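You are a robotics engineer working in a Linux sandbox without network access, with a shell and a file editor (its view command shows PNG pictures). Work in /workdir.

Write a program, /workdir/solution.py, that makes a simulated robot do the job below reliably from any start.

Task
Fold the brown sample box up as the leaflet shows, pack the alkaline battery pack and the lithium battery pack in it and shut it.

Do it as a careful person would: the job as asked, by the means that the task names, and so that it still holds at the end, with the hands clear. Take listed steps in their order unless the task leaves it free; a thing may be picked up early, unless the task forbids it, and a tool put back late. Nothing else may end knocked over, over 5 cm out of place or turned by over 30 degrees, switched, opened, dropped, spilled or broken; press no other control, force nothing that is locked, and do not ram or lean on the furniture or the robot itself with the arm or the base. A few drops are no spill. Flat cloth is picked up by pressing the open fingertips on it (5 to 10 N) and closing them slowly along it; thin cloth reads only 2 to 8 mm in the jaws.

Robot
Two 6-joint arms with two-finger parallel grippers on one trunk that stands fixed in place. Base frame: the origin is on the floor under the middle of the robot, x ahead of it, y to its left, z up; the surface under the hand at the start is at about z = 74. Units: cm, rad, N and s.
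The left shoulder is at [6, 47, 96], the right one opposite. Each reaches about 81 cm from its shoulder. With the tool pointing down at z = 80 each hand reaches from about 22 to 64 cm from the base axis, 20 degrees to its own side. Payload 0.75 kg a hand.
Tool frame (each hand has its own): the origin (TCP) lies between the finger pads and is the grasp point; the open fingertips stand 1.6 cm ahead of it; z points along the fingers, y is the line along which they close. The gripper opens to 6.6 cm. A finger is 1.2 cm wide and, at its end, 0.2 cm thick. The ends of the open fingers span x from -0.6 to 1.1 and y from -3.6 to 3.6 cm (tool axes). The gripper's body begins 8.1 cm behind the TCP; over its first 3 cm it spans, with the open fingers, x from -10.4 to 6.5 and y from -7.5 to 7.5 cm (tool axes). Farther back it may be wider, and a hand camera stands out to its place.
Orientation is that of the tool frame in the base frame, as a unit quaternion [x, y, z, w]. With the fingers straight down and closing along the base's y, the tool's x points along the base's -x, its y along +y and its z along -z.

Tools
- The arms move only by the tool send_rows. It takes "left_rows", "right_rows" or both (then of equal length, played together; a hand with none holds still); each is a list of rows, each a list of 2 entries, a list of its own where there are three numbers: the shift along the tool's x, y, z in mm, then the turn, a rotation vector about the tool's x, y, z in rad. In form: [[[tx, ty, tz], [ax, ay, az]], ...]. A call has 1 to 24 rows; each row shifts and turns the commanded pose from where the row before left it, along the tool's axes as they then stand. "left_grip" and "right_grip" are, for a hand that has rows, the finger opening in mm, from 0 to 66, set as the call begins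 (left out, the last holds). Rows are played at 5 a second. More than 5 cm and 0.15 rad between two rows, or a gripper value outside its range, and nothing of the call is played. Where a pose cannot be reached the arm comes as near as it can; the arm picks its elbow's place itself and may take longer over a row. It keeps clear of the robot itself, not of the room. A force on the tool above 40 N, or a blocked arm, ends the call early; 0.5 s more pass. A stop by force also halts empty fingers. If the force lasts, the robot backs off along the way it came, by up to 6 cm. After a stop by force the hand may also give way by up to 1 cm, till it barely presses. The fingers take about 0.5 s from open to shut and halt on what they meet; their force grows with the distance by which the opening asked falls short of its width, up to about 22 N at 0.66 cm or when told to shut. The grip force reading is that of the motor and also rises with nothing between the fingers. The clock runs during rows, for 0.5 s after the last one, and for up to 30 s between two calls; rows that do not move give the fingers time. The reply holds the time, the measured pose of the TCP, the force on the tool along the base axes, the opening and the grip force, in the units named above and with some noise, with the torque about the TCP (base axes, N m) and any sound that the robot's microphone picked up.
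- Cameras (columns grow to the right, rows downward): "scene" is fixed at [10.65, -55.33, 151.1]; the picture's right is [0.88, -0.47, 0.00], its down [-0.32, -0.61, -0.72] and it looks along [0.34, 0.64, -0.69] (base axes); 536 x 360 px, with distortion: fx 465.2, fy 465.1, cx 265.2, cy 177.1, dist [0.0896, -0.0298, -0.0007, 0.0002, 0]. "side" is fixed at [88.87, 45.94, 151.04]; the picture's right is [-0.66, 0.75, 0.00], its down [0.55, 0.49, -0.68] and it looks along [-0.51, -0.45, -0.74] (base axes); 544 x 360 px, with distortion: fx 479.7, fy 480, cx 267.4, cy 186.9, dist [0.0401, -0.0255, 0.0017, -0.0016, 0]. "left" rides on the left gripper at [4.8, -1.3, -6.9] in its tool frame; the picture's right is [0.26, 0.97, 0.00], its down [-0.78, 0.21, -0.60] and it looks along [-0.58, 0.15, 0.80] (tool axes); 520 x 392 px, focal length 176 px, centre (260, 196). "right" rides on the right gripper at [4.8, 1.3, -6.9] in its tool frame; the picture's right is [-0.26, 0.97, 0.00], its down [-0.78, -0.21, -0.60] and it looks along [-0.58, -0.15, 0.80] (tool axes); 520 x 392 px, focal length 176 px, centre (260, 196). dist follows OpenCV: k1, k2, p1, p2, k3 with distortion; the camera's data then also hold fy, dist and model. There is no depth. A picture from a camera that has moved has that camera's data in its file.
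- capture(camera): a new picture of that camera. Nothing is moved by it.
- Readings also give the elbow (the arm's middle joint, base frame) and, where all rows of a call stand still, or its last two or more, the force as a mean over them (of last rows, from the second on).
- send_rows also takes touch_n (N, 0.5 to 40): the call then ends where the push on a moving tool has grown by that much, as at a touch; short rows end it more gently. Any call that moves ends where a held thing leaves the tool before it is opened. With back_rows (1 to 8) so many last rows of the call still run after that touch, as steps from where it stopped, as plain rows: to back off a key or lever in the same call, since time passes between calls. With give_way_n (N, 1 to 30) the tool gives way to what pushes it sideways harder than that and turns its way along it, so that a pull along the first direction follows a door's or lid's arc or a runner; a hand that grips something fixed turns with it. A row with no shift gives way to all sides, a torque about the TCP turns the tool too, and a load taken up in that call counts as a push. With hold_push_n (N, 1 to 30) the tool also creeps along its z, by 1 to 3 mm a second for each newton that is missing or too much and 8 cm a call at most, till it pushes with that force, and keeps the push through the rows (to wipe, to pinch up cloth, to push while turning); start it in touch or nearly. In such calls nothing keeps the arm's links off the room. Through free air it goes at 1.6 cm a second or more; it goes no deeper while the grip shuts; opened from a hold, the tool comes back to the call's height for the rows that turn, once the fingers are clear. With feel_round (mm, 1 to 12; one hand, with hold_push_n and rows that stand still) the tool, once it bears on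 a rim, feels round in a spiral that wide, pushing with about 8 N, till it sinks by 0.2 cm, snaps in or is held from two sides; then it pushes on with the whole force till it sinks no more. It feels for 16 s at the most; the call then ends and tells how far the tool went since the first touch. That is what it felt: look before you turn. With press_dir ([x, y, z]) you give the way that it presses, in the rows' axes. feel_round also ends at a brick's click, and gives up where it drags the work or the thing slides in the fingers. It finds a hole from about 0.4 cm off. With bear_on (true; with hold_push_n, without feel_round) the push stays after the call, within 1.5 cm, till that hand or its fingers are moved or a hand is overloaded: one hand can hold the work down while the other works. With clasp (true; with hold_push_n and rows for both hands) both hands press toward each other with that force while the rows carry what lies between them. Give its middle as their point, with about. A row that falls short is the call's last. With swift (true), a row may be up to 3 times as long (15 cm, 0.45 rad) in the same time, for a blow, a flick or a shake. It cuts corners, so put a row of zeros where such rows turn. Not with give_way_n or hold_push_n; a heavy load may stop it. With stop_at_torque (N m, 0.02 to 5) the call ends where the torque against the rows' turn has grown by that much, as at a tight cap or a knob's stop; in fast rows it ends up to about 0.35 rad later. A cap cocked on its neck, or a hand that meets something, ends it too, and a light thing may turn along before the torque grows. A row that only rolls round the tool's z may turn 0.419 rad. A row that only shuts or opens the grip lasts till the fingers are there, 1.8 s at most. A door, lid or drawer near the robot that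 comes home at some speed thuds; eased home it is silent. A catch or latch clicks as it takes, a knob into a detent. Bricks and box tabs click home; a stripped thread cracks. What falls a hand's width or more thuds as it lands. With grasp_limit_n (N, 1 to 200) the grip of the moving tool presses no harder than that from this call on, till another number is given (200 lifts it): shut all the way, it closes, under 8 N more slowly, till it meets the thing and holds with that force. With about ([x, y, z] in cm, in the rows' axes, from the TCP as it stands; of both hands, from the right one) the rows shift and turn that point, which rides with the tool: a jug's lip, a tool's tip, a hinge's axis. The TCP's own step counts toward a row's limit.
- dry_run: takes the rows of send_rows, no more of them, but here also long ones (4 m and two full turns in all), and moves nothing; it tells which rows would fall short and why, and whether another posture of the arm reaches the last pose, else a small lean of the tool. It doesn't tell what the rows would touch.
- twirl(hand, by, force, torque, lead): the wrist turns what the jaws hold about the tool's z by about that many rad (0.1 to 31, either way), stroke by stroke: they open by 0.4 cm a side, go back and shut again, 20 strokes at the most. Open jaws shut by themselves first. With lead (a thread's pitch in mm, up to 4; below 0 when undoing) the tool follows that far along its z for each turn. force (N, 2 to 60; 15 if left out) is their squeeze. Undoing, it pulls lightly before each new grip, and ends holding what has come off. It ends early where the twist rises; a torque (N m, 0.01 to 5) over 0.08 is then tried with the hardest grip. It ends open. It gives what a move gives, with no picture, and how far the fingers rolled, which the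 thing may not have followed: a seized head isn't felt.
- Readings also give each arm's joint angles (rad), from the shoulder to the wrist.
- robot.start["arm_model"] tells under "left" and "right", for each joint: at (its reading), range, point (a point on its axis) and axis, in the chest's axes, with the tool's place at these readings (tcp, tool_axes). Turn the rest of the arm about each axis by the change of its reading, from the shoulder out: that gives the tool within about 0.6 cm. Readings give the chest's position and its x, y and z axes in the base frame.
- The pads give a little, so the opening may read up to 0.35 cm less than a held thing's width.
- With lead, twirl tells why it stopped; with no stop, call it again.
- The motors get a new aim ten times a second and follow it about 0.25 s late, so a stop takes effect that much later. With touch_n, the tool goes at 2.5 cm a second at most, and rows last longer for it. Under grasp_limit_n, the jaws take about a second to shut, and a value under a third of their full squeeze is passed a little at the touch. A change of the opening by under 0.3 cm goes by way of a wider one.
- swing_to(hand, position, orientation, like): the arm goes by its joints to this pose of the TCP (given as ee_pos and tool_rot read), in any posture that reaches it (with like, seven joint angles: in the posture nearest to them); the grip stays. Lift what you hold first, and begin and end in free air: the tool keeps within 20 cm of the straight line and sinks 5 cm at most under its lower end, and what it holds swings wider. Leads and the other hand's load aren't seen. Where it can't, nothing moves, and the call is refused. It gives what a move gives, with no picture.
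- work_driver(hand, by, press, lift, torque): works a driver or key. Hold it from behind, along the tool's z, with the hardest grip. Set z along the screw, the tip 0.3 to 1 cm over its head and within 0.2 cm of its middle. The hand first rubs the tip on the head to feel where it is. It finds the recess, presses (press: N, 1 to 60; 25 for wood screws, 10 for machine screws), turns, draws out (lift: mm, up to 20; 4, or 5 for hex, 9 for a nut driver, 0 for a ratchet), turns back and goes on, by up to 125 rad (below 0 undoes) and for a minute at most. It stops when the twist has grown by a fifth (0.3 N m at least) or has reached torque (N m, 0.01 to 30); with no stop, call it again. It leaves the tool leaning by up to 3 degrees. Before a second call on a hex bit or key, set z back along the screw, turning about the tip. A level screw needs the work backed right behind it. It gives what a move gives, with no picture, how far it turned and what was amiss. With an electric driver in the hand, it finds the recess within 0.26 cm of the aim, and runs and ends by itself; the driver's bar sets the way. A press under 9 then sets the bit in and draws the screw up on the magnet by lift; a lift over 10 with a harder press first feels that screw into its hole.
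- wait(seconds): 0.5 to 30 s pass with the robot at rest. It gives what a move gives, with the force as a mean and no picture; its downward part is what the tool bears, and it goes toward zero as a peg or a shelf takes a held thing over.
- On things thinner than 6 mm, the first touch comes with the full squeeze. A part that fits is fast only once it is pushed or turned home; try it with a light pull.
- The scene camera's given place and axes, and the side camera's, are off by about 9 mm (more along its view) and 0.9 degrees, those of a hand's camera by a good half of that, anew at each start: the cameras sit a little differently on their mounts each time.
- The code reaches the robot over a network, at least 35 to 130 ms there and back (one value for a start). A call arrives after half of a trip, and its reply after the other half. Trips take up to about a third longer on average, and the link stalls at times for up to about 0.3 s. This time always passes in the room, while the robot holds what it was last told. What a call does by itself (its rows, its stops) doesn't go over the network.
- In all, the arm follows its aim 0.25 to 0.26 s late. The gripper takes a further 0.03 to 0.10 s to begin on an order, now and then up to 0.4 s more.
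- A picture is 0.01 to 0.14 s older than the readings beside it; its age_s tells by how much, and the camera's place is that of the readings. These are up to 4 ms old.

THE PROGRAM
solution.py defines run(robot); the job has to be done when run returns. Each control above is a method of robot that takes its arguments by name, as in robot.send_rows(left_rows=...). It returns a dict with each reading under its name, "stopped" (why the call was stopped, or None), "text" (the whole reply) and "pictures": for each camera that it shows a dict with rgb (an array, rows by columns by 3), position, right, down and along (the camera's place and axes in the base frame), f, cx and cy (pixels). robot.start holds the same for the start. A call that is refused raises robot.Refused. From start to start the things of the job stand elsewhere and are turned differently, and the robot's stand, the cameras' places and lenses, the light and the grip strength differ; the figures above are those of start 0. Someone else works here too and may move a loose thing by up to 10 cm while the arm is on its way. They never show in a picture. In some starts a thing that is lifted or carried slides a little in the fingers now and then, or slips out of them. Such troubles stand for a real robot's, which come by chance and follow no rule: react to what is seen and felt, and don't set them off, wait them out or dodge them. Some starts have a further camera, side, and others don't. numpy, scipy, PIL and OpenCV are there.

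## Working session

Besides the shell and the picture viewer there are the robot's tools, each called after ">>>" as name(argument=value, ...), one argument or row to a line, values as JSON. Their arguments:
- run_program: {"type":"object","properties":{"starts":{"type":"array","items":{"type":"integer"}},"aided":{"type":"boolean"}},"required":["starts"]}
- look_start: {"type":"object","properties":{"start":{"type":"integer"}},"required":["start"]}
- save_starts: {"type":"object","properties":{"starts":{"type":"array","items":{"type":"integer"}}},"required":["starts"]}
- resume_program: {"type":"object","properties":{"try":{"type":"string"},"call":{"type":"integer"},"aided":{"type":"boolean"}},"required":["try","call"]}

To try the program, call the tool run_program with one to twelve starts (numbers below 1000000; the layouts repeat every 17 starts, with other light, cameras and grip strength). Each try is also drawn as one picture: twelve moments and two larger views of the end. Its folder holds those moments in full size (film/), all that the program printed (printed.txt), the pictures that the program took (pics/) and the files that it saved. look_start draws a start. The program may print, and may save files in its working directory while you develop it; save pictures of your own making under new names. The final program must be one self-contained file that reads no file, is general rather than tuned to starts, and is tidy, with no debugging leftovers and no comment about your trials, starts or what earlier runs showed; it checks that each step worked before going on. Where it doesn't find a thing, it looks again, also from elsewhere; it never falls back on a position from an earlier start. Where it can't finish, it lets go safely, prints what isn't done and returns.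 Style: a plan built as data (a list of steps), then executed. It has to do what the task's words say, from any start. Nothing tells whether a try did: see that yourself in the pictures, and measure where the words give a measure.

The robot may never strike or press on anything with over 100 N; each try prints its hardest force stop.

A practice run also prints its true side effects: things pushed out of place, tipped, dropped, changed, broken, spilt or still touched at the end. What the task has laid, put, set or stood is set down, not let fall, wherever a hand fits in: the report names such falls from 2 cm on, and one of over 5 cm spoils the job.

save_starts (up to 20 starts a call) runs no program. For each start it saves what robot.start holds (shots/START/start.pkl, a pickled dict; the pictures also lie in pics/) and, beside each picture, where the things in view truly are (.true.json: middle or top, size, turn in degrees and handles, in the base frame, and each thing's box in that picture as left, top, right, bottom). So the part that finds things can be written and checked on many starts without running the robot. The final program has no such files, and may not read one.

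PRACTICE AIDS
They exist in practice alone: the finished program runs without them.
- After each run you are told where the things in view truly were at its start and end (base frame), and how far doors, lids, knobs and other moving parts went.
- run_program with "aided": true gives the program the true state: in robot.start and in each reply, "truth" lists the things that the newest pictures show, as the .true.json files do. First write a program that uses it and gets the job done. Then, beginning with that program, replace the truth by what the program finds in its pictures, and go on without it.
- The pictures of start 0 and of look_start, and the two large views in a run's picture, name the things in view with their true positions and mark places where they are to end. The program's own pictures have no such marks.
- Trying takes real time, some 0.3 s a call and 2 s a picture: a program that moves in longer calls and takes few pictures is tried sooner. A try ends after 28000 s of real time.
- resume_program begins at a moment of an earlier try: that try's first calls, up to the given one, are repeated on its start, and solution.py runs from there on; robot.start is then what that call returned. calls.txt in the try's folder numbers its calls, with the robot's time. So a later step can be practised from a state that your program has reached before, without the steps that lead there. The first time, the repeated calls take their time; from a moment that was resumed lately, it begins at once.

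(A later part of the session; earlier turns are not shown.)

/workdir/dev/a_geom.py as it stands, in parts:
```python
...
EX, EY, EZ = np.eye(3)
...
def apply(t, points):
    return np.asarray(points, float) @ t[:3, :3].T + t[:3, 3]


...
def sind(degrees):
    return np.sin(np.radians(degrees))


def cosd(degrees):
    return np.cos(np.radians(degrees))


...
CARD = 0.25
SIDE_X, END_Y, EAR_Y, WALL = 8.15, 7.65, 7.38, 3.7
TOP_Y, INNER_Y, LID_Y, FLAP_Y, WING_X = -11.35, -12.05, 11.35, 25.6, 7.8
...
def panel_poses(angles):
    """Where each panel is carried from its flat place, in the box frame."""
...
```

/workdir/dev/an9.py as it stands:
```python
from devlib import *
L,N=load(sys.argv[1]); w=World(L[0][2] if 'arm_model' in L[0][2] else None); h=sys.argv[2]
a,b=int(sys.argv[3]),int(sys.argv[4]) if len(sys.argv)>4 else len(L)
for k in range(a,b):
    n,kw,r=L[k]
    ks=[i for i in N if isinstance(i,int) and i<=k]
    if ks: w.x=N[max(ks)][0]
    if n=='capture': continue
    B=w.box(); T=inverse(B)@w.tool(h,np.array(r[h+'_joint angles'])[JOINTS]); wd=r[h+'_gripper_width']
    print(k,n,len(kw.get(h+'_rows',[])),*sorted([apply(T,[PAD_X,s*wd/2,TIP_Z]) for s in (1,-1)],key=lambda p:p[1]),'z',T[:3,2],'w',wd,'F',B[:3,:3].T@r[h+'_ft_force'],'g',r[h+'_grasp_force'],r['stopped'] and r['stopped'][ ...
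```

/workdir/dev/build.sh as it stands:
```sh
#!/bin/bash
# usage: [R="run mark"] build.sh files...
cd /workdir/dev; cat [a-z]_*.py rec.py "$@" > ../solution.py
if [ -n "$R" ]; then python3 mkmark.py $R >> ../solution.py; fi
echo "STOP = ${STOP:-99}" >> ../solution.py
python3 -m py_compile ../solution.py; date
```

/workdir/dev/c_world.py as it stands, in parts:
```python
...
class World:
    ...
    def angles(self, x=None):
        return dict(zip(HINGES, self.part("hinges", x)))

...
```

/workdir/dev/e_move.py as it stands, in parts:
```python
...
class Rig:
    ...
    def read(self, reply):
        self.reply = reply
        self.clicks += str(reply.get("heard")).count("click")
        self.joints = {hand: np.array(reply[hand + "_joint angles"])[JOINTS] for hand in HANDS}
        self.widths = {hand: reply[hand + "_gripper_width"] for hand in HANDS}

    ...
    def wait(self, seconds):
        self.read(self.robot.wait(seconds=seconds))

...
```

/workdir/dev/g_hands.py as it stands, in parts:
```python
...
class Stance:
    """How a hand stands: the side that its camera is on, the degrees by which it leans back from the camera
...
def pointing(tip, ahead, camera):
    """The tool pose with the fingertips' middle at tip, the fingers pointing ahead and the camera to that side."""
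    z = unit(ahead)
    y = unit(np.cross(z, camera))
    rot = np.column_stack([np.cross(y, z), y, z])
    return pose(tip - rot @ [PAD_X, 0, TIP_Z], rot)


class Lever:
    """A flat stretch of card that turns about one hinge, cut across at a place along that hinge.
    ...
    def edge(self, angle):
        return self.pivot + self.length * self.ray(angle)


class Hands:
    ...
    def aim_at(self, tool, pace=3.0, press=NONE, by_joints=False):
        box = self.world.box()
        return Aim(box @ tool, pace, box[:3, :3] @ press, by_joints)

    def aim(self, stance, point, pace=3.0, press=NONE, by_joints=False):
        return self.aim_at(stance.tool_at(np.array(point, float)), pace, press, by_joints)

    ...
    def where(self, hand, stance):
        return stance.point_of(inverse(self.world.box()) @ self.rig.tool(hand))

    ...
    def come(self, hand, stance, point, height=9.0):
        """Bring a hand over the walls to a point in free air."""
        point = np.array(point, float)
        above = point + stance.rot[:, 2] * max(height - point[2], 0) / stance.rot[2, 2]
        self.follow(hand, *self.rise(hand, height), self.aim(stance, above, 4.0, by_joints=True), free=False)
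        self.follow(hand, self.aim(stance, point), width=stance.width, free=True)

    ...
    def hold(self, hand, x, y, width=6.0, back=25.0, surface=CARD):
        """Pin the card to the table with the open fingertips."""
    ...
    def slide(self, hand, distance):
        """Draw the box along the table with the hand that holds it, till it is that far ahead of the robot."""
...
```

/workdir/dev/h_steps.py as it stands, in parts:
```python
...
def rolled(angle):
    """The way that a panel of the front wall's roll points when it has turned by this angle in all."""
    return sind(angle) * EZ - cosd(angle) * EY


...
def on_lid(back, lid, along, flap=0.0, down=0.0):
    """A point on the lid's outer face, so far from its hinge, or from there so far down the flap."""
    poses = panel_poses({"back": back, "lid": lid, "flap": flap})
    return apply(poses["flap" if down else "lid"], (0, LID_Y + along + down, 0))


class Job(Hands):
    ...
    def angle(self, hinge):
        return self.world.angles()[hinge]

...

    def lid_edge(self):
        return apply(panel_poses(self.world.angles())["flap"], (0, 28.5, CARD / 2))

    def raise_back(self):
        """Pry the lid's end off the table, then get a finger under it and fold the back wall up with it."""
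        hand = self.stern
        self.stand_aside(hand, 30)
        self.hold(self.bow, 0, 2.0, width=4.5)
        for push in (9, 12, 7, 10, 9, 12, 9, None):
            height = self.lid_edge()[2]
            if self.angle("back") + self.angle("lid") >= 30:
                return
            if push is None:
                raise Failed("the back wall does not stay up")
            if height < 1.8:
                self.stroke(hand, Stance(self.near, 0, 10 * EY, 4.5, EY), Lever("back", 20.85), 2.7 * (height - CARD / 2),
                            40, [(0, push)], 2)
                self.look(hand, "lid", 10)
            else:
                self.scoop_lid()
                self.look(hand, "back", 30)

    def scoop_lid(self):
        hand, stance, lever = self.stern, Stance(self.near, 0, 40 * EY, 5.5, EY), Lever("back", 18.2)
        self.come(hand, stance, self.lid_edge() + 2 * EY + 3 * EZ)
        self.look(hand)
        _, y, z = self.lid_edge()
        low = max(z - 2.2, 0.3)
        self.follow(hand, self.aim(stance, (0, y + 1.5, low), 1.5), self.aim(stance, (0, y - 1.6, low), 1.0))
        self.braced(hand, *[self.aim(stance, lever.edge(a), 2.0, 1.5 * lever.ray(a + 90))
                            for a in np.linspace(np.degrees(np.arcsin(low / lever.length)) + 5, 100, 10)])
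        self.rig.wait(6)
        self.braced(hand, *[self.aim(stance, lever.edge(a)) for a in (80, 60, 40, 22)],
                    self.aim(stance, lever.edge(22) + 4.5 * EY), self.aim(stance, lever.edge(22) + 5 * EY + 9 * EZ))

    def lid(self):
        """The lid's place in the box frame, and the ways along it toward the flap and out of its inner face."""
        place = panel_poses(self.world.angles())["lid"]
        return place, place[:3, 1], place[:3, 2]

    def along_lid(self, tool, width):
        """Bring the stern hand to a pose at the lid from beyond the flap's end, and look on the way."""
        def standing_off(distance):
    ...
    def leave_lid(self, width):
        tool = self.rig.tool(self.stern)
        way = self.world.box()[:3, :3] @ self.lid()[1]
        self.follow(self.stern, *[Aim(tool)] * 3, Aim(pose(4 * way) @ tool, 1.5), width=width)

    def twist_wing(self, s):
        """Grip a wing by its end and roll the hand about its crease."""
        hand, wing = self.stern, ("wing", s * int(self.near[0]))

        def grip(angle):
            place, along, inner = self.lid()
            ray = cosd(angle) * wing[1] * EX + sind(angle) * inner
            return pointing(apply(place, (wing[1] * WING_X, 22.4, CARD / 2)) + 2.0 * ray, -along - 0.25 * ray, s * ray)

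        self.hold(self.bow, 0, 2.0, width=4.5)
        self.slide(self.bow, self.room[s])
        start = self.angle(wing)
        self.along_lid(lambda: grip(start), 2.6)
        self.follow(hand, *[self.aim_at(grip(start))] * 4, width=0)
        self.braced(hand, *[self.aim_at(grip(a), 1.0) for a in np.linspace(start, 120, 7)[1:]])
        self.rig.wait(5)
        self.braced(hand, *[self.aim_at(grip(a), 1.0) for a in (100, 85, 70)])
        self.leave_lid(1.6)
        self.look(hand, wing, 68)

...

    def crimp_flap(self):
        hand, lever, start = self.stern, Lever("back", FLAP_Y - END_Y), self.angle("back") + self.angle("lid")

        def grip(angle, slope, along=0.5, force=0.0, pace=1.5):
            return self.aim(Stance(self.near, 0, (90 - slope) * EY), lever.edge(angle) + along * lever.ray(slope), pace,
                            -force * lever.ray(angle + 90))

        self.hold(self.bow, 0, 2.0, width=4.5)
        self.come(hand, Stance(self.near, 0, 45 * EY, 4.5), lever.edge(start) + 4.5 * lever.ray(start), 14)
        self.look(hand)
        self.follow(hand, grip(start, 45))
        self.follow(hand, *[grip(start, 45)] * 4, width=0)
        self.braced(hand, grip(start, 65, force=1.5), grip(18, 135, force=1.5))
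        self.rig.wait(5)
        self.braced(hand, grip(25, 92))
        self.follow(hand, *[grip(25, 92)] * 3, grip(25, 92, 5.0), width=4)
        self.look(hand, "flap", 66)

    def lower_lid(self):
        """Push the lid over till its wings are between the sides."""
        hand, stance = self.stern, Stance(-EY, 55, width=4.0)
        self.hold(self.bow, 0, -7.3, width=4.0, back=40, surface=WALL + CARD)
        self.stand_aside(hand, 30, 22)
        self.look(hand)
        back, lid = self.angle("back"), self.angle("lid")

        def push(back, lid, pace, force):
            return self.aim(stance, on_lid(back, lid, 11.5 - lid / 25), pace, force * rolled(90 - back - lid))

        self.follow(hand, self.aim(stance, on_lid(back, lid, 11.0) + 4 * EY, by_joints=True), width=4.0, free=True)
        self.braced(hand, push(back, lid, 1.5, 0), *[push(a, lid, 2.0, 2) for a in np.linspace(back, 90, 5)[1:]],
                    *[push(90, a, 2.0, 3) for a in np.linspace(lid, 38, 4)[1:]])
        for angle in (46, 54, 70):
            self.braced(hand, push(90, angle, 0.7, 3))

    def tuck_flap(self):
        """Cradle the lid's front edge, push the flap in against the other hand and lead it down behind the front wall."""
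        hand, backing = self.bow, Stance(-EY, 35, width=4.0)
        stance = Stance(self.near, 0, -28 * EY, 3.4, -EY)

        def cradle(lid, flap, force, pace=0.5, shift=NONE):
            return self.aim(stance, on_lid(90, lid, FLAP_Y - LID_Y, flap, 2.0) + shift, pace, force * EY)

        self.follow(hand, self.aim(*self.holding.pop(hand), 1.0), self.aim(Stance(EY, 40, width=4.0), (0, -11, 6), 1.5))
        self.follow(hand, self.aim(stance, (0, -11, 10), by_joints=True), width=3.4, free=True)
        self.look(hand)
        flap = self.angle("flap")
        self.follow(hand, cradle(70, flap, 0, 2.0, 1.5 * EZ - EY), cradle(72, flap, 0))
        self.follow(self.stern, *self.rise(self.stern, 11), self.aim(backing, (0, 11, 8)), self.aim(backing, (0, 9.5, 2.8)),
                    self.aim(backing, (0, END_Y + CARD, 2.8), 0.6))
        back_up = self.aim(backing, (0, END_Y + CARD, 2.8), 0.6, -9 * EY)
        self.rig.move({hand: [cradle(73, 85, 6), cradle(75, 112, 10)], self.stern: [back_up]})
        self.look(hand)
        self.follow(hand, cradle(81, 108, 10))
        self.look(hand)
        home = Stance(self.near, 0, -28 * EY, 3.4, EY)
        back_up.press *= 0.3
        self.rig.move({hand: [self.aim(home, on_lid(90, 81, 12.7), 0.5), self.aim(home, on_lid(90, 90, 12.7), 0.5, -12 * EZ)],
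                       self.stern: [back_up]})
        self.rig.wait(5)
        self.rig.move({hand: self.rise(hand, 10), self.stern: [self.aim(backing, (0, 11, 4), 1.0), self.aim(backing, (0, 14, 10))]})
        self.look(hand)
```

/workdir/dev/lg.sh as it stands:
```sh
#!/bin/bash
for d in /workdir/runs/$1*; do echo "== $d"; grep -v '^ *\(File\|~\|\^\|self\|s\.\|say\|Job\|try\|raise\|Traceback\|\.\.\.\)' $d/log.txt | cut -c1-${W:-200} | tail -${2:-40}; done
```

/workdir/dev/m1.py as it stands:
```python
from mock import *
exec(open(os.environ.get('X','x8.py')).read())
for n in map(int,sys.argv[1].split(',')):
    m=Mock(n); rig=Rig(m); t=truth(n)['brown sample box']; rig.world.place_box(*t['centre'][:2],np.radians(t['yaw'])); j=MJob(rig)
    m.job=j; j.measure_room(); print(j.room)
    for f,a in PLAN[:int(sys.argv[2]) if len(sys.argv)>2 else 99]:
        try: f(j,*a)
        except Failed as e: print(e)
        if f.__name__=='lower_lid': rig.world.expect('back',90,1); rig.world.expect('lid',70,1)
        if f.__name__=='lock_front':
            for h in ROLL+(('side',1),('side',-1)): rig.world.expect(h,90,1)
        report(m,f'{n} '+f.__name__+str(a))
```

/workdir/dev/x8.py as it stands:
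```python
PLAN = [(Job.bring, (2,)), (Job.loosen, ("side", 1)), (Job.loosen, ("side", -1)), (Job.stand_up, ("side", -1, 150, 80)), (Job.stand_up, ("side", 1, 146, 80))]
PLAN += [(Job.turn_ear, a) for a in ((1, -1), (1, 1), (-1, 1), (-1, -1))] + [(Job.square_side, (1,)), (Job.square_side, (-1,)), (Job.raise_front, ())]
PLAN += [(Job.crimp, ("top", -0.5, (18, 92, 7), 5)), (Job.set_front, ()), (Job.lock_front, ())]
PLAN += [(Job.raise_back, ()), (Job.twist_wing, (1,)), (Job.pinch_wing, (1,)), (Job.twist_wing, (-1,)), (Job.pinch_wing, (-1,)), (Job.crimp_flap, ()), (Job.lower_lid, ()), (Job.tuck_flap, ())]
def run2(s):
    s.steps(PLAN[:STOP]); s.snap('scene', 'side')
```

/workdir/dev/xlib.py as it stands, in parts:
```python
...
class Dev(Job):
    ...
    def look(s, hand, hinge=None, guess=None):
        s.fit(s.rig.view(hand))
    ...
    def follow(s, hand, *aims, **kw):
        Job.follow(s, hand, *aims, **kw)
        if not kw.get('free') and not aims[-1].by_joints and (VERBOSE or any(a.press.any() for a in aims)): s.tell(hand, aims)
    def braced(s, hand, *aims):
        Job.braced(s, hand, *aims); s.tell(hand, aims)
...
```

View /workdir/v/a.png

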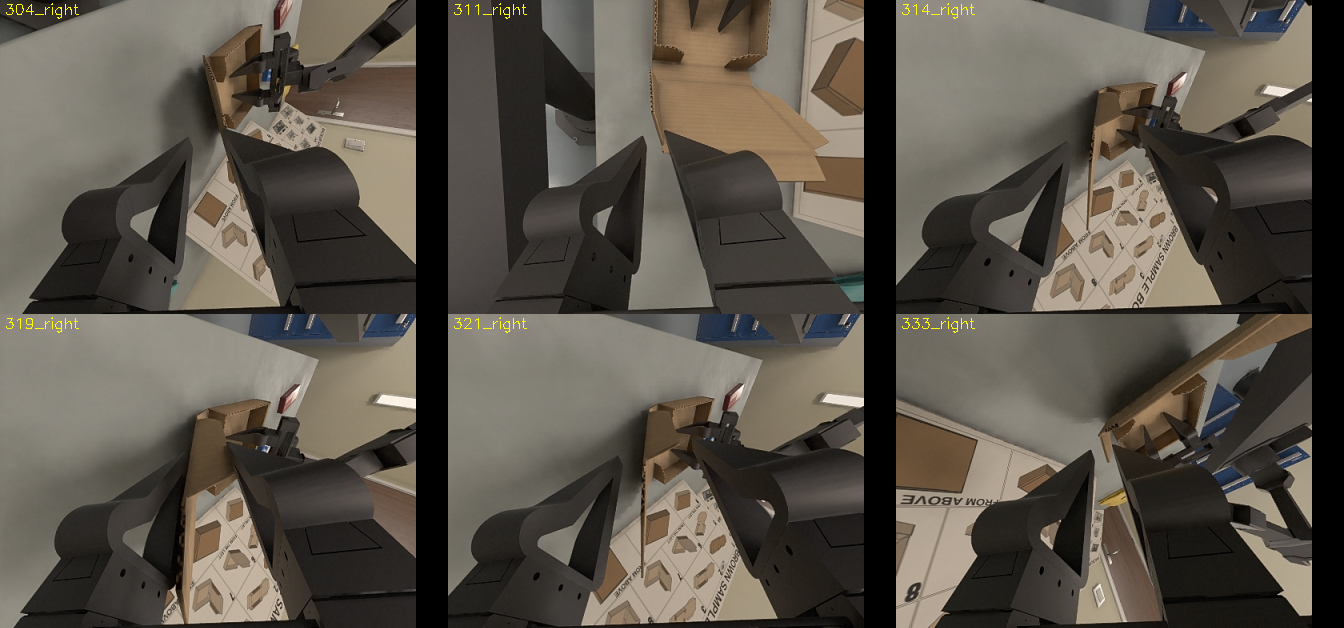

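```bash
cd /workdir/dev; python3 - <<'E'
s=open('h_steps.py').read()
a=s.index("    def twist_wing(self, s):"); b=s.index("    def crimp_flap(self):")
s=s[:a]+'''    def twist_wing(self, s, top=152, dwell=5):
        """Grip a wing by its end and roll the hand about its crease, slanting so that the inner finger clears the lid."""
        hand, wing = self.stern, ("wing", s * int(self.near[0]))

        def grip(angle):
            place, along, inner = self.lid()
            ray = cosd(angle) * wing[1] * EX + sind(angle) * inner
            slant = np.interp(angle, (60, 140), (14, 42))
            ahead = -cosd(slant) * along - sind(slant) * ray
            return pointing(apply(place, (wing[1] * WING_X, 23.0, CARD / 2)) + 2.1 * ray + 0.6 * ahead, ahead, s * ray)

        self.hold(self.bow, 0, 2.0, width=4.5)
        self.slide(self.bow, self.room[s])
        start = self.angle(wing)
        self.along_lid(lambda: grip(start), 2.6)
        self.follow(hand, *[self.aim_at(grip(start))] * 4, width=0)
        self.braced(hand, *[self.aim_at(grip(a), 1.0) for a in np.linspace(start, top - 20, 8)[1:]])
        self.braced(hand, self.aim_at(grip(top - 10), 1.0))
        self.braced(hand, self.aim_at(grip(top), 1.0))
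        self.rig.wait(dwell)
        self.look(hand)
        self.braced(hand, *[self.aim_at(grip(a), 1.0) for a in np.linspace(top, 90, 5)[1:]])
        self.leave_lid(1.8)
        self.look(hand, wing, 90)

'''+s[b:]
open('h_steps.py','w').write(s)
s=open('x8.py').read()
s=s.replace("(Job.twist_wing, (1,)), (Job.pinch_wing, (1,)), (Job.twist_wing, (-1,)), (Job.pinch_wing, (-1,))","(Job.twist_wing, (1, 155, 5)), (Job.twist_wing, (-1, 148, 25))")
open('x8.py','w').write(s)
E
python3 m1.py 6,5 | grep -A5 raise_back | cut -c1-250; R="044 16" ./build.sh xlib.py x8.py
```

```text
6 raise_back() t=535 hands:4.1 rbox:1.3(f3-('ear', -1, 1)#177)
6 twist_wing(1, 155, 5) t=564 hands:12.9 lbox:0.8(f3-('side', -1)#195) rbox:-1.0(f3-flap#203)
6 twist_wing(-1, 148, 25) t=614 rwrist:6.9 hands:11.2 lbox:0.8(f3-('side', 1)#207) rbox:-0.2(f3-flap#215)
6 crimp_flap() t=635 hands:5.8 rbox:-1.4(f3-lid#223)
6 lower_lid() t=657 hands:6.9 rbox:-1.0(br2-flap#233)
6 tuck_flap() t=682 hands:3.8 lbox:-0.1(f3-lid#245)
--
5 raise_back() t=536 hands:4.1 lbox:1.3(f3-('ear', 1, 1)#177)
5 twist_wing(1, 155, 5) t=566 hands:12.9 lbox:-1.0(f3-flap#203) rbox:0.8(f3-('side', 1)#195)
5 twist_wing(-1, 148, 25) t=617 lwrist:12.8 hands:11.2 lbox:-0.2(f3-flap#215) rbox:0.8(f3-('side', -1)#207)
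5 crimp_flap() t=638 hands:5.8 lbox:-1.4(f3-lid#223)
5 lower_lid() t=661 hands:6.9 lbox:-1.0(br2-flap#233)
5 tuck_flap() t=685 hands:3.8 rbox:-0.1(f3-lid#245)
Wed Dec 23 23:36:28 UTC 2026resume at call 245
```

>>> resume_program(
  try="044_start6",
  call=245,
  aided=true,
)

```text
start 6: the program ran to its end; ended at 710 s after 67 calls; force stops 0; side effects: none; picture: runs/045_start6/film.png
truly, at the start (base frame, cm): brown sample box middle [43.4, -2.2, 74.1], turned -176.0 degrees; alkaline battery pack middle [34.4, 30.0, 74.9], turned 106.0 degrees; brown sample box inside top [43.4, -2.4, 74.3], turned -176.0 degrees; lithium battery pack middle [49.7, 22.7, 74.9], turned 64.0 degrees; brown sample box right side middle [33.4, -2.9, 74.1], turned to 0.0 degrees (shut 90.0, open 0.0); brown sample box right front ear middle [32.7, 6.6, 74.1], turned to 0.0 degrees (shut 90.0, open 0.0); brown sample box right back ear middle [34.1, -12.3, 74.1], turned to 0.0 degrees (shut 90.0, open 0.0); brown sample box front wall middle [42.7, 7.3, 74.1], turned to -0.0 degrees (shut 90.0, open 0.0); brown sample box back wall middle [44.1, -11.7, 74.1], turned to -0.0 degrees (shut 90.0, open 0.0); brown sample box wall top middle [42.6, 9.5, 74.1], turned to 0.0 degrees (shut 90.0, open 0.0); brown sample box inner wall middle [42.4, 11.6, 74.1], turned to 0.0 degrees (shut 90.0, open 0.0); brown sample box left side middle [53.4, -1.5, 74.1], turned to 0.0 degrees (shut 90.0, open 0.0); brown sample box right lid wing middle [35.7, -21.6, 74.1], turned to 0.0 degrees (shut 90.0, open 0.0); yellow t-shirt middle [61.5, 42.0, 75.1], its own corners (two of the hem, then the upper outer ends) [[73.5, 44.4, 75.3], [73.3, 37.8, 74.9], [64.7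, 35.0, 74.9], [64.8, 49.2, 75.1]], the middle of its top edge [74.0, 42.2, 74.8], 27% lying open; brown sample box lid middle [44.8, -20.7, 74.1], turned to -0.0 degrees (shut 90.0, open 0.0); brown sample box left front ear middle [52.7, 8.1, 74.1], turned to 0.0 degrees (shut 90.0, open 0.0)
truly, at the end (base frame, cm): brown sample box middle [38.6, 17.0, 75.8], turned 179.0 degrees; alkaline battery pack middle [34.5, 30.4, 74.9], turned 107.0 degrees; brown sample box inside top [38.6, 16.8, 75.9], turned 179.0 degrees; lithium battery pack middle [49.8, 22.9, 74.9], turned 63.0 degrees; brown sample box wall top middle [38.7, 23.6, 80.6], turned to 95.1 degrees (shut 90.0, open 0.0); brown sample box front wall middle [38.7, 24.2, 78.9], turned to 89.2 degrees (shut 90.0, open 0.0); brown sample box inner wall middle [38.7, 23.5, 78.7], turned to 83.8 degrees (shut 90.0, open 0.0); brown sample box lid middle [38.3, -1.4, 75.2], turned to 13.4 degrees (shut 90.0, open 0.0); brown sample box right lid wing middle [30.5, -1.3, 76.6], turned to 88.0 degrees (shut 90.0, open 0.0); brown sample box lid flap middle [38.2, -8.8, 77.6], turned to 65.6 degrees (shut 90.0, open 0.0); brown sample box right side middle [30.5, 16.8, 77.6], turned to 91.8 degrees (shut 90.0, open 0.0); brown sample box left lid wing middle [46.1, -1.6, 76.6], turned to 84.0 degrees (shut 90.0, open 0.0); brown sample box left side middle [46.7, 16.5, 77.6], turned to 89.7 degrees (shut 90.0, open 0.0); brown sample box back wall middle [38.4, 7.5, 74.3], turned to 4.9 degrees (shut 90.0, open 0.0); brown sample box right back ear middle [32.5, 9.5, 76.3], turned to 90.2 degrees (shut 90.0, open 0.0); brown sample box left back ear middle [44.5, 9.1, 76.3], turned to 84.7 degrees (shut 90.0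, open 0.0)
truly, parts that move: brown sample box right side turns from 90 (shut) to 0 (open) degrees: 0 at the start, 0 to 92 on the way, 91.8 at the end; brown sample box right front ear turns from 90 (shut) to 0 (open) degrees: 0 at the start, 0 to 0 on the way, 0 at the end; brown sample box right back ear turns from 90 (shut) to 0 (open) degrees: 0 at the start, 0 to 90.5 on the way, 90.2 at the end; brown sample box front wall turns from 90 (shut) to 0 (open) degrees: -0 at the start, -0 to 90.1 on the way, 89.2 at the end; brown sample box back wall turns from 90 (shut) to 0 (open) degrees: -0 at the start, -3.9 to 68.9 on the way, 4.9 at the end; brown sample box wall top turns from 90 (shut) to 0 (open) degrees: 0 at the start, 0 to 95.1 on the way, 95.1 at the end; brown sample box inner wall turns from 90 (shut) to 0 (open) degrees: 0 at the start, 0 to 87.2 on the way, 83.8 at the end; brown sample box left side turns from 90 (shut) to 0 (open) degrees: 0 at the start, 0 to 89.7 on the way, 89.7 at the end
```

```bash
cd /workdir/dev; W=220 ./lg.sh 045 200 | grep -v 'joints allow' | sed -E 's/ (lfe|rfe|lbe|rbe)=-?[0-9]*//g'
```

```text
== /workdir/runs/045_start6
STEP 16 twist_wing (1, 155, 5)
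  l -3.6 1.8 0.6 e 0.3 0.1 -0.1 F 5 -1 18 #246 t557 40.4 -1.5 180 | bw=28 fw=89 iw=87 ls=89 l=15 rs=92 wt=92
   look right 0.84 41.0 -1.6 -0.07 179.3 #249 t560 40.4 -1.5 180 | bw=28 fw=89 iw=87 ls=89 l=15 rs=92 wt=92
  r 9.8 19.0 9.5 e -0.2 0.0 0.1 F 5 5 3 #250 t562 40.4 -1.5 180 | bw=28 fw=89 iw=87 ls=89 l=15 rs=92 wt=92
  r 9.8 19.0 9.5 e -0.1 0.1 -0.1 F -3 -0 3 #251 t564 40.4 -1.5 180 | bw=27 fw=89 iw=87 ls=89 l=16 rs=92 wt=92
  r 6.6 18.2 10.4 e -0.1 -0.3 0.1 F 10 4 2 #253 t571 40.2 -1.3 180 | bw=26 fw=89 iw=87 ls=89 l=19 rlw=135 rs=92 wt=92
  r 6.4 18.4 10.2 e -0.2 0.0 -0.0 F 11 4 3 #254 t572 40.2 -1.3 180 | bw=26 fw=89 iw=87 ls=89 l=18 lfp=-18 rlw=142 rs=92 wt=92
  r 6.3 18.6 10.0 e -0.1 0.3 -0.1 F 11 6 1 #255 t573 40.2 -1.4 180 | bw=30 fw=89 iw=87 ls=89 l=11 lfp=-23 rlw=149 rs=92 wt=92
   look right 0.67 40.9 -1.6 -0.06 179.7 #257 t578 40.3 -1.4 180 | bw=30 fw=89 iw=87 ls=89 l=10 lfp=-21 rlw=150 rs=92 wt=92
  r 7.8 18.1 10.6 e 0.0 0.3 -0.5 F -7 0 -2 #258 t583 40.0 -1.2 180 | bw=27 fw=89 iw=87 ls=89 l=10 lfp=-4 rlw=91 rs=92 wt=92
  r 7.8 21.5 12.6 e 0.0 0.0 -0.4 F -8 -5 -3 #259 t584 40.0 -1.1 180 | bw=27 fw=89 iw=87 ls=89 l=14 lfp=-4 rlw=88 rs=92 wt=92
   look right 0.80 40.6 -1.5 -0.07 179.9 #260 t584 40.0 -1.1 180 | bw=27 fw=89 iw=87 ls=89 l=14 lfp=-4 rlw=88 rs=92 wt=92
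MARK 17 #260 t584 40.0 -1.1 180 | bw=27 fw=89 iw=87 ls=89 l=14 lfp=-4 rlw=88 rs=92 wt=92
STEP 17 twist_wing (-1, 148, 25)
  l 2.4 1.6 0.6 e 0.0 -0.5 -0.1 F -7 7 9 #261 t587 37.6 -0.9 -179 | bw=26 fw=89 iw=87 ls=89 l=15 lfp=-4 rlw=88 rs=92 wt=92
   look right 0.72 38.3 -1.3 -0.07 180.6 #264 t592 37.6 -0.8 -179 | bw=26 fw=89 iw=87 ls=89 l=15 lfp=-4 rlw=88 rs=92 wt=92
  r -9.8 19.2 9.2 e -0.2 -0.1 0.1 F 10 3 3 #265 t595 37.6 -0.8 -179 | bw=26 fw=89 iw=87 ls=89 l=15 lfp=-4 rlw=88 rs=92 wt=92
  r -9.8 19.2 9.2 e -0.2 -0.1 0.1 F -12 -3 0 #266 t596 37.6 -0.8 -179 | bw=26 fw=89 iw=87 ls=89 l=15 lfp=-4 rlw=88 rs=92 wt=92
  r -6.7 18.4 10.3 e 0.1 -0.2 -0.1 F -10 -4 -1 #268 t603 37.6 -0.9 -179 | bw=16 fw=89 iw=87 llw=126 ls=89 l=26 lfp=-4 rlw=88 rs=92 wt=92
  r -6.5 18.5 10.1 e 0.0 -0.1 -0.2 F -8 -5 -2 #269 t604 37.6 -1.0 -179 | bw=16 fw=89 iw=87 llw=136 ls=89 l=26 lfp=-4 rlw=88 rs=92 wt=92
  r -6.4 18.7 9.9 e -0.1 0.1 -0.4 F -6 -4 -3 #270 t606 37.7 -1.0 -178 | bw=18 fw=89 iw=87 llw=144 ls=89 l=22 lfp=-22 rlw=88 rs=92 wt=92
   look right 0.40 38.3 -1.3 -0.07 180.6 #272 t631 37.7 -1.2 -179 | bw=24 fw=89 iw=87 llw=145 ls=89 l=15 lfp=-23 rlw=88 rs=92 wt=92
  r -7.8 18.4 10.1 e -0.4 0.5 -0.1 F 8 5 0 #273 t634 37.7 -1.2 -178 | bw=28 fw=89 iw=87 llw=90 ls=89 l=6 lfp=-9 rlw=88 rs=92 wt=92
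  r -8.2 22.0 12.6 e -0.1 -0.0 -0.5 F -11 -5 -5 #274 t636 37.7 -1.2 -178 | bw=26 fw=89 iw=87 llw=86 ls=89 l=14 lfp=-9 rlw=88 rs=92 wt=92
   look right 0.90 38.7 -1.3 -0.07 181.6 #275 t636 37.7 -1.2 -178 | bw=26 fw=89 iw=87 llw=86 ls=89 l=14 lfp=-9 rlw=88 rs=92 wt=92
MARK 18 #275 t636 37.7 -1.2 -178 | bw=26 fw=89 iw=87 llw=86 ls=89 l=14 lfp=-9 rlw=88 rs=92 wt=92
STEP 18 crimp_flap ()
   look right 0.78 38.2 -1.6 -0.06 182.0 #278 t642 37.7 -1.2 -178 | bw=26 fw=89 iw=87 llw=86 ls=89 l=14 lfp=-9 rlw=88 rs=92 wt=92
  r 0.0 21.8 11.9 e -0.1 0.1 0.1 F -1 1 3 #279 t644 37.7 -1.2 -178 | bw=26 fw=89 iw=87 llw=86 ls=89 l=14 lfp=-9 rlw=88 rs=92 wt=92
  r 0.0 21.8 11.9 e -0.0 -0.0 0.0 F 9 1 -1 #280 t645 37.7 -1.2 -178 | bw=27 fw=89 iw=87 llw=86 ls=89 l=16 lfp=2 rlw=88 rs=92 wt=92
  r 0.0 24.4 6.0 e -0.2 -0.2 -0.0 F 8 6 3 #281 t649 37.8 -1.2 -178 | bw=6 fw=89 iw=87 llw=86 ls=89 l=14 lfp=113 rlw=88 rs=92 wt=92
  r 0.0 23.9 8.2 e -0.2 0.1 -0.3 F -11 -5 -3 #283 t656 37.8 -1.3 -178 | bw=12 fw=89 iw=87 llw=86 ls=89 l=14 lfp=66 rlw=88 rs=92 wt=92
  r 0.0 23.7 12.7 e -0.1 -0.1 -0.5 F 1 1 -6 #284 t658 37.8 -1.4 -178 | bw=12 fw=89 iw=87 llw=86 ls=89 l=14 lfp=66 rlw=88 rs=92 wt=92
   look right 0.82 38.4 -1.8 -0.06 182.3 #285 t658 37.8 -1.4 -178 | bw=12 fw=89 iw=87 llw=86 ls=89 l=14 lfp=66 rlw=88 rs=92 wt=92
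MARK 19 #285 t658 37.8 -1.4 -178 | bw=12 fw=89 iw=87 llw=86 ls=89 l=14 lfp=66 rlw=88 rs=92 wt=92
STEP 19 lower_lid ()
   look left 0.70 38.2 -2.0 -0.07 182.0 #288 t664 37.8 -1.4 -178 | bw=13 fw=89 iw=87 llw=86 ls=89 l=14 lfp=66 rlw=88 rs=92 wt=92
  l -0.0 -7.3 4.4 e -0.0 0.0 -0.1 F 3 -1 20 #289 t666 37.8 -1.4 -178 | bw=13 fw=89 iw=87 llw=86 ls=89 l=14 lfp=66 rlw=88 rs=92 wt=92
   look right 0.94 38.4 -1.9 -0.07 182.0 #292 t672 37.8 -1.4 -178 | bw=13 fw=89 iw=87 llw=86 ls=89 l=14 lfp=66 rlw=88 rs=92 wt=92
  r 0.0 1.6 12.4 e 0.1 0.1 -0.0 F 7 6 2 #294 t679 37.9 8.2 -178 | bw=16 fw=89 iw=87 llw=86 ls=89 l=18 lfp=66 rlw=88 rs=92 wt=92
  r 0.0 0.8 11.2 e 0.1 -0.0 -0.1 F 6 5 2 #295 t680 37.9 8.2 -178 | bw=16 fw=89 iw=87 llw=86 ls=89 l=18 lfp=66 rlw=88 rs=92 wt=92
  r 0.0 0.2 10.0 e 0.0 0.0 -0.2 F 8 7 2 #296 t681 37.9 8.2 -178 | bw=16 fw=89 iw=87 llw=86 ls=89 l=18 lfp=66 rlw=88 rs=92 wt=92
  r 0.0 -0.5 7.5 e -0.1 0.1 -0.3 F 6 7 4 #297 t682 37.9 8.8 -178 tilt2 | bw=13 fw=89 iw=87 llw=86 ls=89 l=17 lfp=66 rlw=88 rs=92 wt=92
MARK 20 #297 t682 37.9 8.8 -178 tilt2 | bw=13 fw=89 iw=87 llw=86 ls=89 l=17 lfp=66 rlw=88 rs=92 wt=92
STEP 20 tuck_flap ()
  l -0.0 -11.0 6.5 e -0.0 0.0 -0.3 F -7 6 -8 #298 t684 37.9 8.8 -178 tilt2 | bw=12 fw=89 iw=87 llw=86 ls=89 l=16 lfp=66 rlw=88 rs=92 wt=92
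  REPLACED [38.44 -1.89 -0.07  0.    0.    3.18]
   look left 0.68 38.3 8.9 -0.06 -177.9 #300 t688 37.9 8.9 -178 tilt2 | bw=12 fw=89 iw=87 llw=86 ls=89 l=16 lfp=66 rlw=88 rs=92 wt=92
  l 0.0 -5.8 7.6 e -0.1 -0.0 0.3 F 5 -5 4 #301 t690 37.9 8.9 -178 tilt2 | bw=12 fw=89 iw=87 llw=86 ls=89 l=16 lfp=66 rlw=88 rs=92 wt=92
  r 0.0 7.9 3.2 e -0.0 -0.1 0.0 F 9 8 3 #302 t694 37.7 12.5 -178 tilt8 | bw=12 fw=89 iw=87 llw=86 ls=89 l=16 lfp=66 rlw=88 rs=92 wt=92
  REPLACED [38.26  8.85 -0.06  0.    0.   -3.1 ]
   look left 0.06 37.8 13.4 -0.06 180.0 #304 t695 37.8 13.4 180 tilt8 | bw=12 fw=89 iw=87 llw=86 ls=89 l=16 lfp=66 rlw=88 rs=92 wt=92
  l -0.0 -4.7 4.9 e 0.3 1.3 0.5 F -8 6 -6 #305 t699 37.9 13.7 179 tilt7 | bw=12 fw=89 iw=87 llw=86 ls=89 l=16 lfp=66 rlw=88 rs=92 wt=92
   look left 0.68 37.6 13.6 -0.06 178.7 #306 t699 37.9 13.7 179 tilt7 | bw=12 fw=89 iw=87 llw=86 ls=89 l=16 lfp=66 rlw=88 rs=92 wt=92
  REPLACED [37.64 13.64 -0.06  0.    0.    3.12]
   look left 0.34 38.6 17.0 -0.06 179.0 #310 t709 38.6 17.0 179 tilt10 | bw=5 fw=89 iw=84 llw=84 ls=90 l=13 lfp=66 rlw=88 rs=92 wt=95
MARK 21 #310 t709 38.6 17.0 179 tilt10 | bw=5 fw=89 iw=84 llw=84 ls=90 l=13 lfp=66 rlw=88 rs=92 wt=95
```

```bash
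cd /workdir/dev; python3 an9.py 045 right 44 53 | cut -c1-170; python3 an9.py 045 left 42 53 | cut -c1-170; ls ../runs/045_start6/film ../runs/045_start6/pics | grep -v json | tr '\n' ' '
```

```text
44 send_rows 0 [-0.33 21.14 12.56] [-0.33 25.12 12.67] z [-0.    0.03 -1.  ] w 3.98 F [-2.55 -1.31 -4.8 ] g 0.1 None []
45 send_rows 22 [-2.13 30.06 22.04] [ 1.85 30.08 22.06] z [ 0.01 -0.42 -0.91] w 3.98 F [-10.14  -0.95   1.21] g 0.0 None []
46 send_rows 1 [ 1.89 30.09 21.99] [-2.09 30.1  21.96] z [ 0.   -0.42 -0.91] w 3.98 F [-10.89   0.58   0.91] g 0.0 None []
48 send_rows 8 [-2.07 24.99  6.73] [ 1.91 24.99  6.73] z [ 0.   -0.82 -0.58] w 3.98 F [-2.23 -0.92  3.5 ] g 0.0 None []
49 send_rows 18 [-1.93  1.65 12.34] [ 2.05  1.67 12.35] z [ 0.01 -0.82 -0.57] w 3.98 F [7.12 6.05 2.3 ] g 0.1 None []
50 send_rows 3 [-1.85  0.74 11.09] [ 2.13  0.77 11.09] z [ 0.01 -0.82 -0.57] w 3.98 F [6.09 5.29 2.3 ] g 0.1 None []
51 send_rows 2 [-1.95  0.17  9.83] [2.03 0.21 9.84] z [ 0.01 -0.82 -0.57] w 3.98 F [7.86 7.13 2.4 ] g 0.0 None []
52 send_rows 4 [-2.08 -0.42  7.21] [ 1.9  -0.4   7.19] z [ 0.   -0.82 -0.58] w 3.98 F [6.14 6.69 3.9 ] g 0.1 None []
42 send_rows 1 [ 1.77 -7.21  6.75] [-2.17 -7.21  6.77] z [-0.    0.65 -0.76] w 3.94 F [ 5.65 -6.43  3.79] g 0.1 None []
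44 send_rows 8 [ 1.96 -7.3   4.32] [-1.98 -7.29  4.34] z [-0.    0.64 -0.77] w 3.94 F [ 2.99 -0.81 20.4 ] g 0.5 None []
45 send_rows 0 [ 1.94 -7.32  4.24] [-2.   -7.3   4.27] z [-0.    0.64 -0.77] w 3.94 F [ 2.75 -1.8  19.8 ] g 0.3 None []
46 send_rows 0 [ 1.94 -7.32  4.24] [-2.   -7.3   4.27] z [-0.    0.64 -0.77] w 3.94 F [ 2.06 -1.68 20.7 ] g 0.0 None []
48 send_rows 0 [ 2.13 -7.24  4.24] [-1.81 -7.22  4.27] z [-0.    0.64 -0.77] w 3.94 F [ 2.98 -1.21 19.7 ] g 0.7 None []
49 send_rows 18 [ 2.12 -7.88  3.56] [-1.82 -7.83  3.59] z [ 0.    0.62 -0.78] w 3.94 F [-1.71 -0.34  3.4 ] g 0.0 None []
50 send_rows 3 [ 2.21 -7.9   3.43] [-1.72 -7.86  3.47] z [-0.    0.62 -0.78] w 3.94 F [-4.22  2.25  1.3 ] g 0.0 None []
51 send_rows 2 [ 2.27 -7.96  3.38] [-1.67 -7.91  3.41] z [ 0.    0.62 -0.79] w 3.94 F [-3.32  2.22  1.1 ] g 0.1 None []
52 send_rows 4 [ 2.27 -7.96  3.37] [-1.67 -7.91  3.41] z [ 0.    0.62 -0.79] w 3.94 F [-1.17  0.94  1.3 ] g 0.0 None []
../runs/045_start6/film: 00_503s.png 01_530s.png 02_530s.png 03_559s.png 04_591s.png 05_631s.png 06_631s.png 07_666s.png 08_702s.png 09_710s.png 10_710s.png 11_710s.png  ../runs/045_start6/pics: 300_right.png 305_right.png 313_right.png 316_right.png 321_right.png 330_right.png 333_right.png 336_right.png 343_right.png 346_left.png 351_right.png 359_left.png 363_left.png 365_left.png 370_left.png 371_scene.png 372_side.png 
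```

View /workdir/runs/045_start6/film.png

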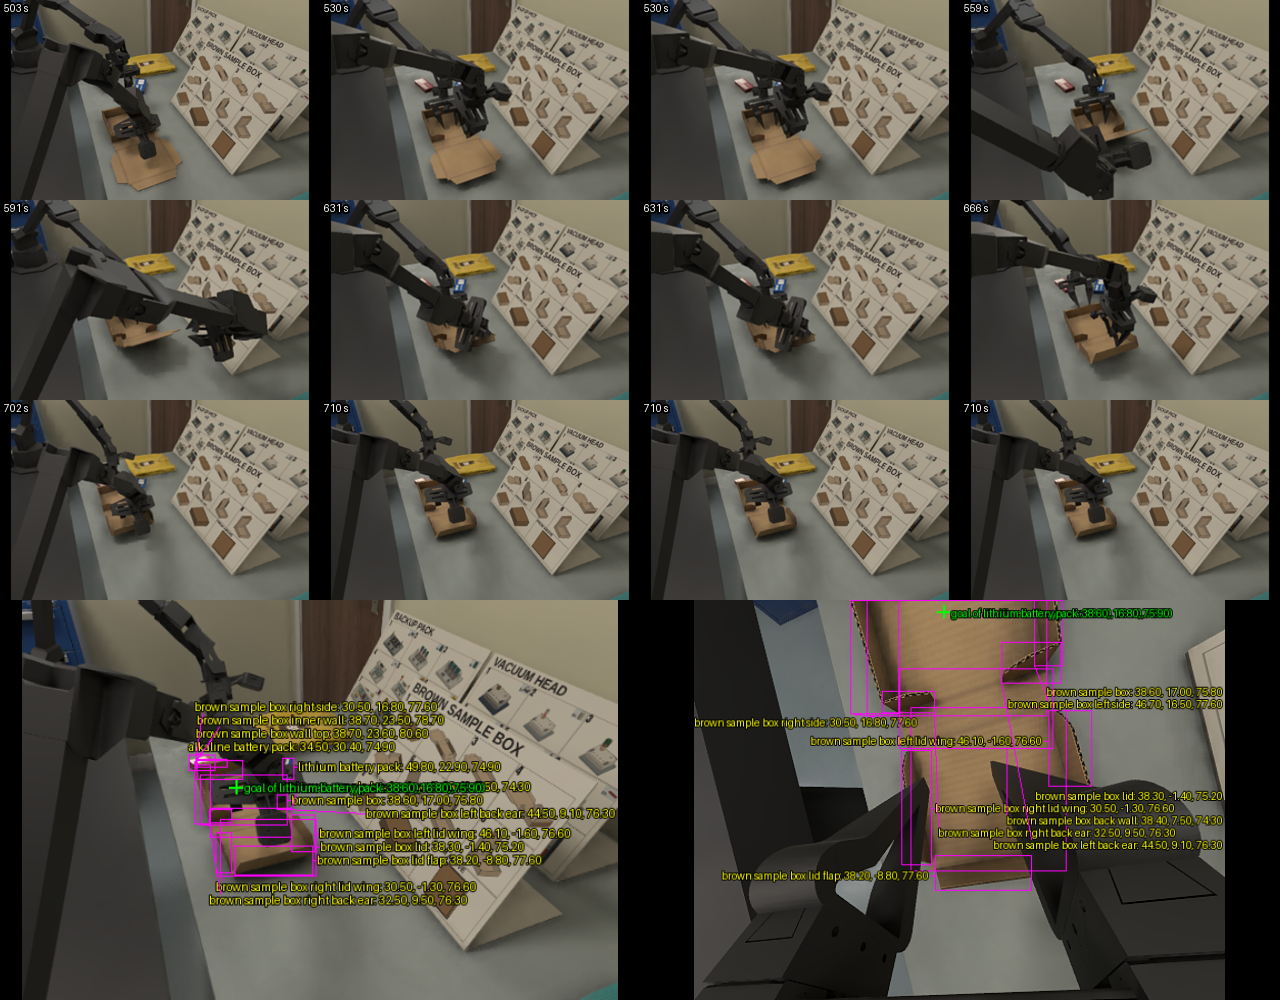

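```bash
cd /workdir/dev; python3 - <<'E'
s=open('h_steps.py').read()
a=s.index("    def lid_edge(self):"); b=s.index("    def raise_back(self):")
s=s[:a]+'''    def lid_edge(self):
        """The lid's hindmost edge: the flap's end, or its crease once it is folded."""
        flap = panel_poses(self.world.angles())["flap"]
        return apply(flap, (0, 28.5 if self.angle("flap") < 30 else FLAP_Y, CARD / 2))

'''+s[b:]
s=s.replace('''                self.scoop_lid()
                self.look(hand, "back", 30)
''','''                self.swing_back()
''')
a=s.index("    def scoop_lid(self):"); b=s.index("    def lid(self):")
s=s[:a]+'''    def scoop_lid(self):
        """Get the stern hand's lower finger under the lid's end, and tell how it stands."""
        hand, stance = self.stern, Stance(self.near, 0, 40 * EY, 5.5, EY)
        self.come(hand, stance, self.lid_edge() + 2.5 * EY + 3 * EZ, 12)
        self.look(hand)
        _, y, z = self.lid_edge()
        low = max(z - 2.2, 0.3)
        self.follow(hand, self.aim(stance, (0, y + 1.5, low), 1.5), self.aim(stance, (0, y - 1.6, low), 1.0))
        return stance

    def swing_back(self):
        hand, stance, lever = self.stern, self.scoop_lid(), Lever("back", 18.2)
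        start = np.degrees(np.arcsin(self.where(hand, stance)[2] / lever.length))
        self.braced(hand, *[self.aim(stance, lever.edge(a), 2.0, 1.5 * lever.ray(a + 90)) for a in np.linspace(start + 5, 100, 10)])
        self.rig.wait(6)
        self.braced(hand, *[self.aim(stance, lever.edge(a)) for a in (80, 60, 40, 22)],
                    self.aim(stance, lever.edge(22) + 4.5 * EY), self.aim(stance, lever.edge(22) + 5 * EY + 9 * EZ))
        self.look(hand, "back", 30)

'''+s[b:]
a=s.index("    def lower_lid(self):"); b=s.index("    def tuck_flap(self):")
s=s[:a]+'''    def lower_lid(self):
        """Push the lid over till its wings are between the sides."""
        hand = self.stern
        self.hold(self.bow, 0, -7.2, width=4.0, back=30, surface=WALL + CARD)
        self.scoop_lid()
        back, lid = self.angle("back"), self.angle("lid")

        def push(back, lid, pace, force, width=5.5):
            tip = on_lid(back, lid, FLAP_Y - LID_Y) - 2.6 * rolled(180 - max(back + lid, 50))
            return self.aim(Stance(self.near, 0, 40 * EY, width, EY), tip, pace, force * rolled(90 - back - lid))

        self.braced(hand, *[push(a, lid, 2.0, 1.5) for a in np.linspace(back, 90, 7)[1:]],
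                    *[push(90, a, 2.0, 2) for a in np.linspace(lid, 38, 4)[1:]])
        self.look(hand)
        for angle in (46, 54, 62):
            self.braced(hand, push(90, angle, 0.7, 3))
        for angle, width in ((65, 3.6), (68, 1.8), (70, 0)):
            self.follow(hand, *[push(90, angle, 1.0, 3, width)] * 2, width=width)

'''+s[b:]
open('h_steps.py','w').write(s)
s=open('x8.py').read()
s=s.replace("(1, 155, 5)","(1, 160, 5)").replace("(-1, 148, 25)","(-1, 160, 5)")
open('x8.py','w').write(s)
E
python3 m1.py 6 | tail -2 | cut -c1-250; R="045 19" ./build.sh xlib.py x8.py
```

```text
6 lower_lid() t=639 hands:-0.6(cam-f1#236) rbox:0.6(f3-flap#233)
6 tuck_flap() t=666 hands:0.4(f1-f1#243) lbox:-0.1(f3-lid#248)
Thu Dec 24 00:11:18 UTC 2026resume at call 285
```

>>> resume_program(
  try="045_start6",
  call=285,
  aided=true,
)

```text
start 6: the program ran to its end; ended at 713 s after 31 calls; force stops 0; side effects: sample box flap is still touched; picture: runs/046_start6/film.png
truly, at the start (base frame, cm): brown sample box middle [43.4, -2.2, 74.1], turned -176.0 degrees; alkaline battery pack middle [34.4, 30.0, 74.9], turned 106.0 degrees; brown sample box inside top [43.4, -2.4, 74.3], turned -176.0 degrees; lithium battery pack middle [49.7, 22.7, 74.9], turned 64.0 degrees; brown sample box right side middle [33.4, -2.9, 74.1], turned to 0.0 degrees (shut 90.0, open 0.0); brown sample box right front ear middle [32.7, 6.6, 74.1], turned to 0.0 degrees (shut 90.0, open 0.0); brown sample box right back ear middle [34.1, -12.3, 74.1], turned to 0.0 degrees (shut 90.0, open 0.0); brown sample box front wall middle [42.7, 7.3, 74.1], turned to -0.0 degrees (shut 90.0, open 0.0); brown sample box back wall middle [44.1, -11.7, 74.1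], turned to -0.0 degrees (shut 90.0, open 0.0); brown sample box wall top middle [42.6, 9.5, 74.1], turned to 0.0 degrees (shut 90.0, open 0.0); brown sample box inner wall middle [42.4, 11.6, 74.1], turned to 0.0 degrees (shut 90.0, open 0.0); brown sample box left side middle [53.4, -1.5, 74.1], turned to 0.0 degrees (shut 90.0, open 0.0); brown sample box right lid wing middle [35.7, -21.6, 74.1], turned to 0.0 degrees (shut 90.0, open 0.0); yellow t-shirt middle [61.5, 42.0, 75.1], its own corners (two of the hem, then the upper outer ends) [[73.5, 44.4, 75.3], [73.3, 37.8, 74.9], [64.7, 35.0, 74.9], [64.8, 49.2, 75.1]], the middle of its top edge [74.0, 42.2, 74.8], 27% lying open; brown sample box lid middle [44.8, -20.7, 74.1], turned to -0.0 degrees (shut 90.0, open 0.0); brown sample box left front ear middle [52.7, 8.1, 74.1], turned to 0.0 degrees (shut 90.0, open 0.0)
truly, at the end (base frame, cm): brown sample box middle [37.8, 7.1, 74.1], turned 180.0 degrees; alkaline battery pack middle [34.4, 30.0, 74.9], turned 106.0 degrees; lithium battery pack middle [49.7, 22.7, 74.9], turned 64.0 degrees; brown sample box lid flap middle [37.8, 10.7, 86.8], turned to -57.6 degrees (shut 90.0, open 0.0); brown sample box lid middle [37.8, 4.7, 81.6], turned to 70.0 degrees (shut 90.0, open 0.0); brown sample box wall top middle [37.8, 14.4, 77.8], turned to 93.6 degrees (shut 90.0, open 0.0); brown sample box inner wall middle [37.8, 14.0, 76.0], turned to 85.3 degrees (shut 90.0, open 0.0); brown sample box front wall middle [37.8, 14.8, 76.0], turned to 89.2 degrees (shut 90.0, open 0.0); brown sample box right lid wing middle [30.1, 5.7, 80.6], turned to 89.2 degrees (shut 90.0, open 0.0); brown sample box left lid wing middle [45.6, 5.6, 80.6], turned to 86.5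 degrees (shut 90.0, open 0.0); brown sample box right side middle [29.7, 7.1, 76.0], turned to 91.7 degrees (shut 90.0, open 0.0); brown sample box left side middle [46.0, 7.1, 76.0], turned to 89.6 degrees (shut 90.0, open 0.0); brown sample box back wall middle [37.8, -1.0, 76.0], turned to 77.8 degrees (shut 90.0, open 0.0); box leaflet middle [68.5, -14.1, 87.3], turned -89.0 degrees; yellow t-shirt middle [61.5, 42.0, 75.1], its own corners (two of the hem, then the upper outer ends) [[73.5, 44.4, 75.3], [73.3, 37.8, 74.9], [64.7, 35.0, 74.9], [64.8, 49.2, 75.1]], the middle of its top edge [74.0, 42.2, 74.8], 27% lying open
truly, parts that move: brown sample box right side turns from 90 (shut) to 0 (open) degrees: 0 at the start, 0 to 91.9 on the way, 91.7 at the end; brown sample box right front ear turns from 90 (shut) to 0 (open) degrees: 0 at the start, 0 to 89.9 on the way, 89.9 at the end; brown sample box right back ear turns from 90 (shut) to 0 (open) degrees: 0 at the start, 0 to 96.9 on the way, 90 at the end; brown sample box front wall turns from 90 (shut) to 0 (open) degrees: -0 at the start, -0 to 90.7 on the way, 89.2 at the end; brown sample box back wall turns from 90 (shut) to 0 (open) degrees: -0 at the start, -0 to 91 on the way, 77.8 at the end; brown sample box wall top turns from 90 (shut) to 0 (open) degrees: 0 at the start, 0 to 93.6 on the way, 93.6 at the end; brown sample box inner wall turns from 90 (shut) to 0 (open) degrees: 0 at the start, 0 to 87.3 on the way, 85.3 at the end; brown sample box left side turns from 90 (shut) to 0 (open) degrees: 0 at the start, 0 to 89.6 on the way, 89.6 at the end
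```

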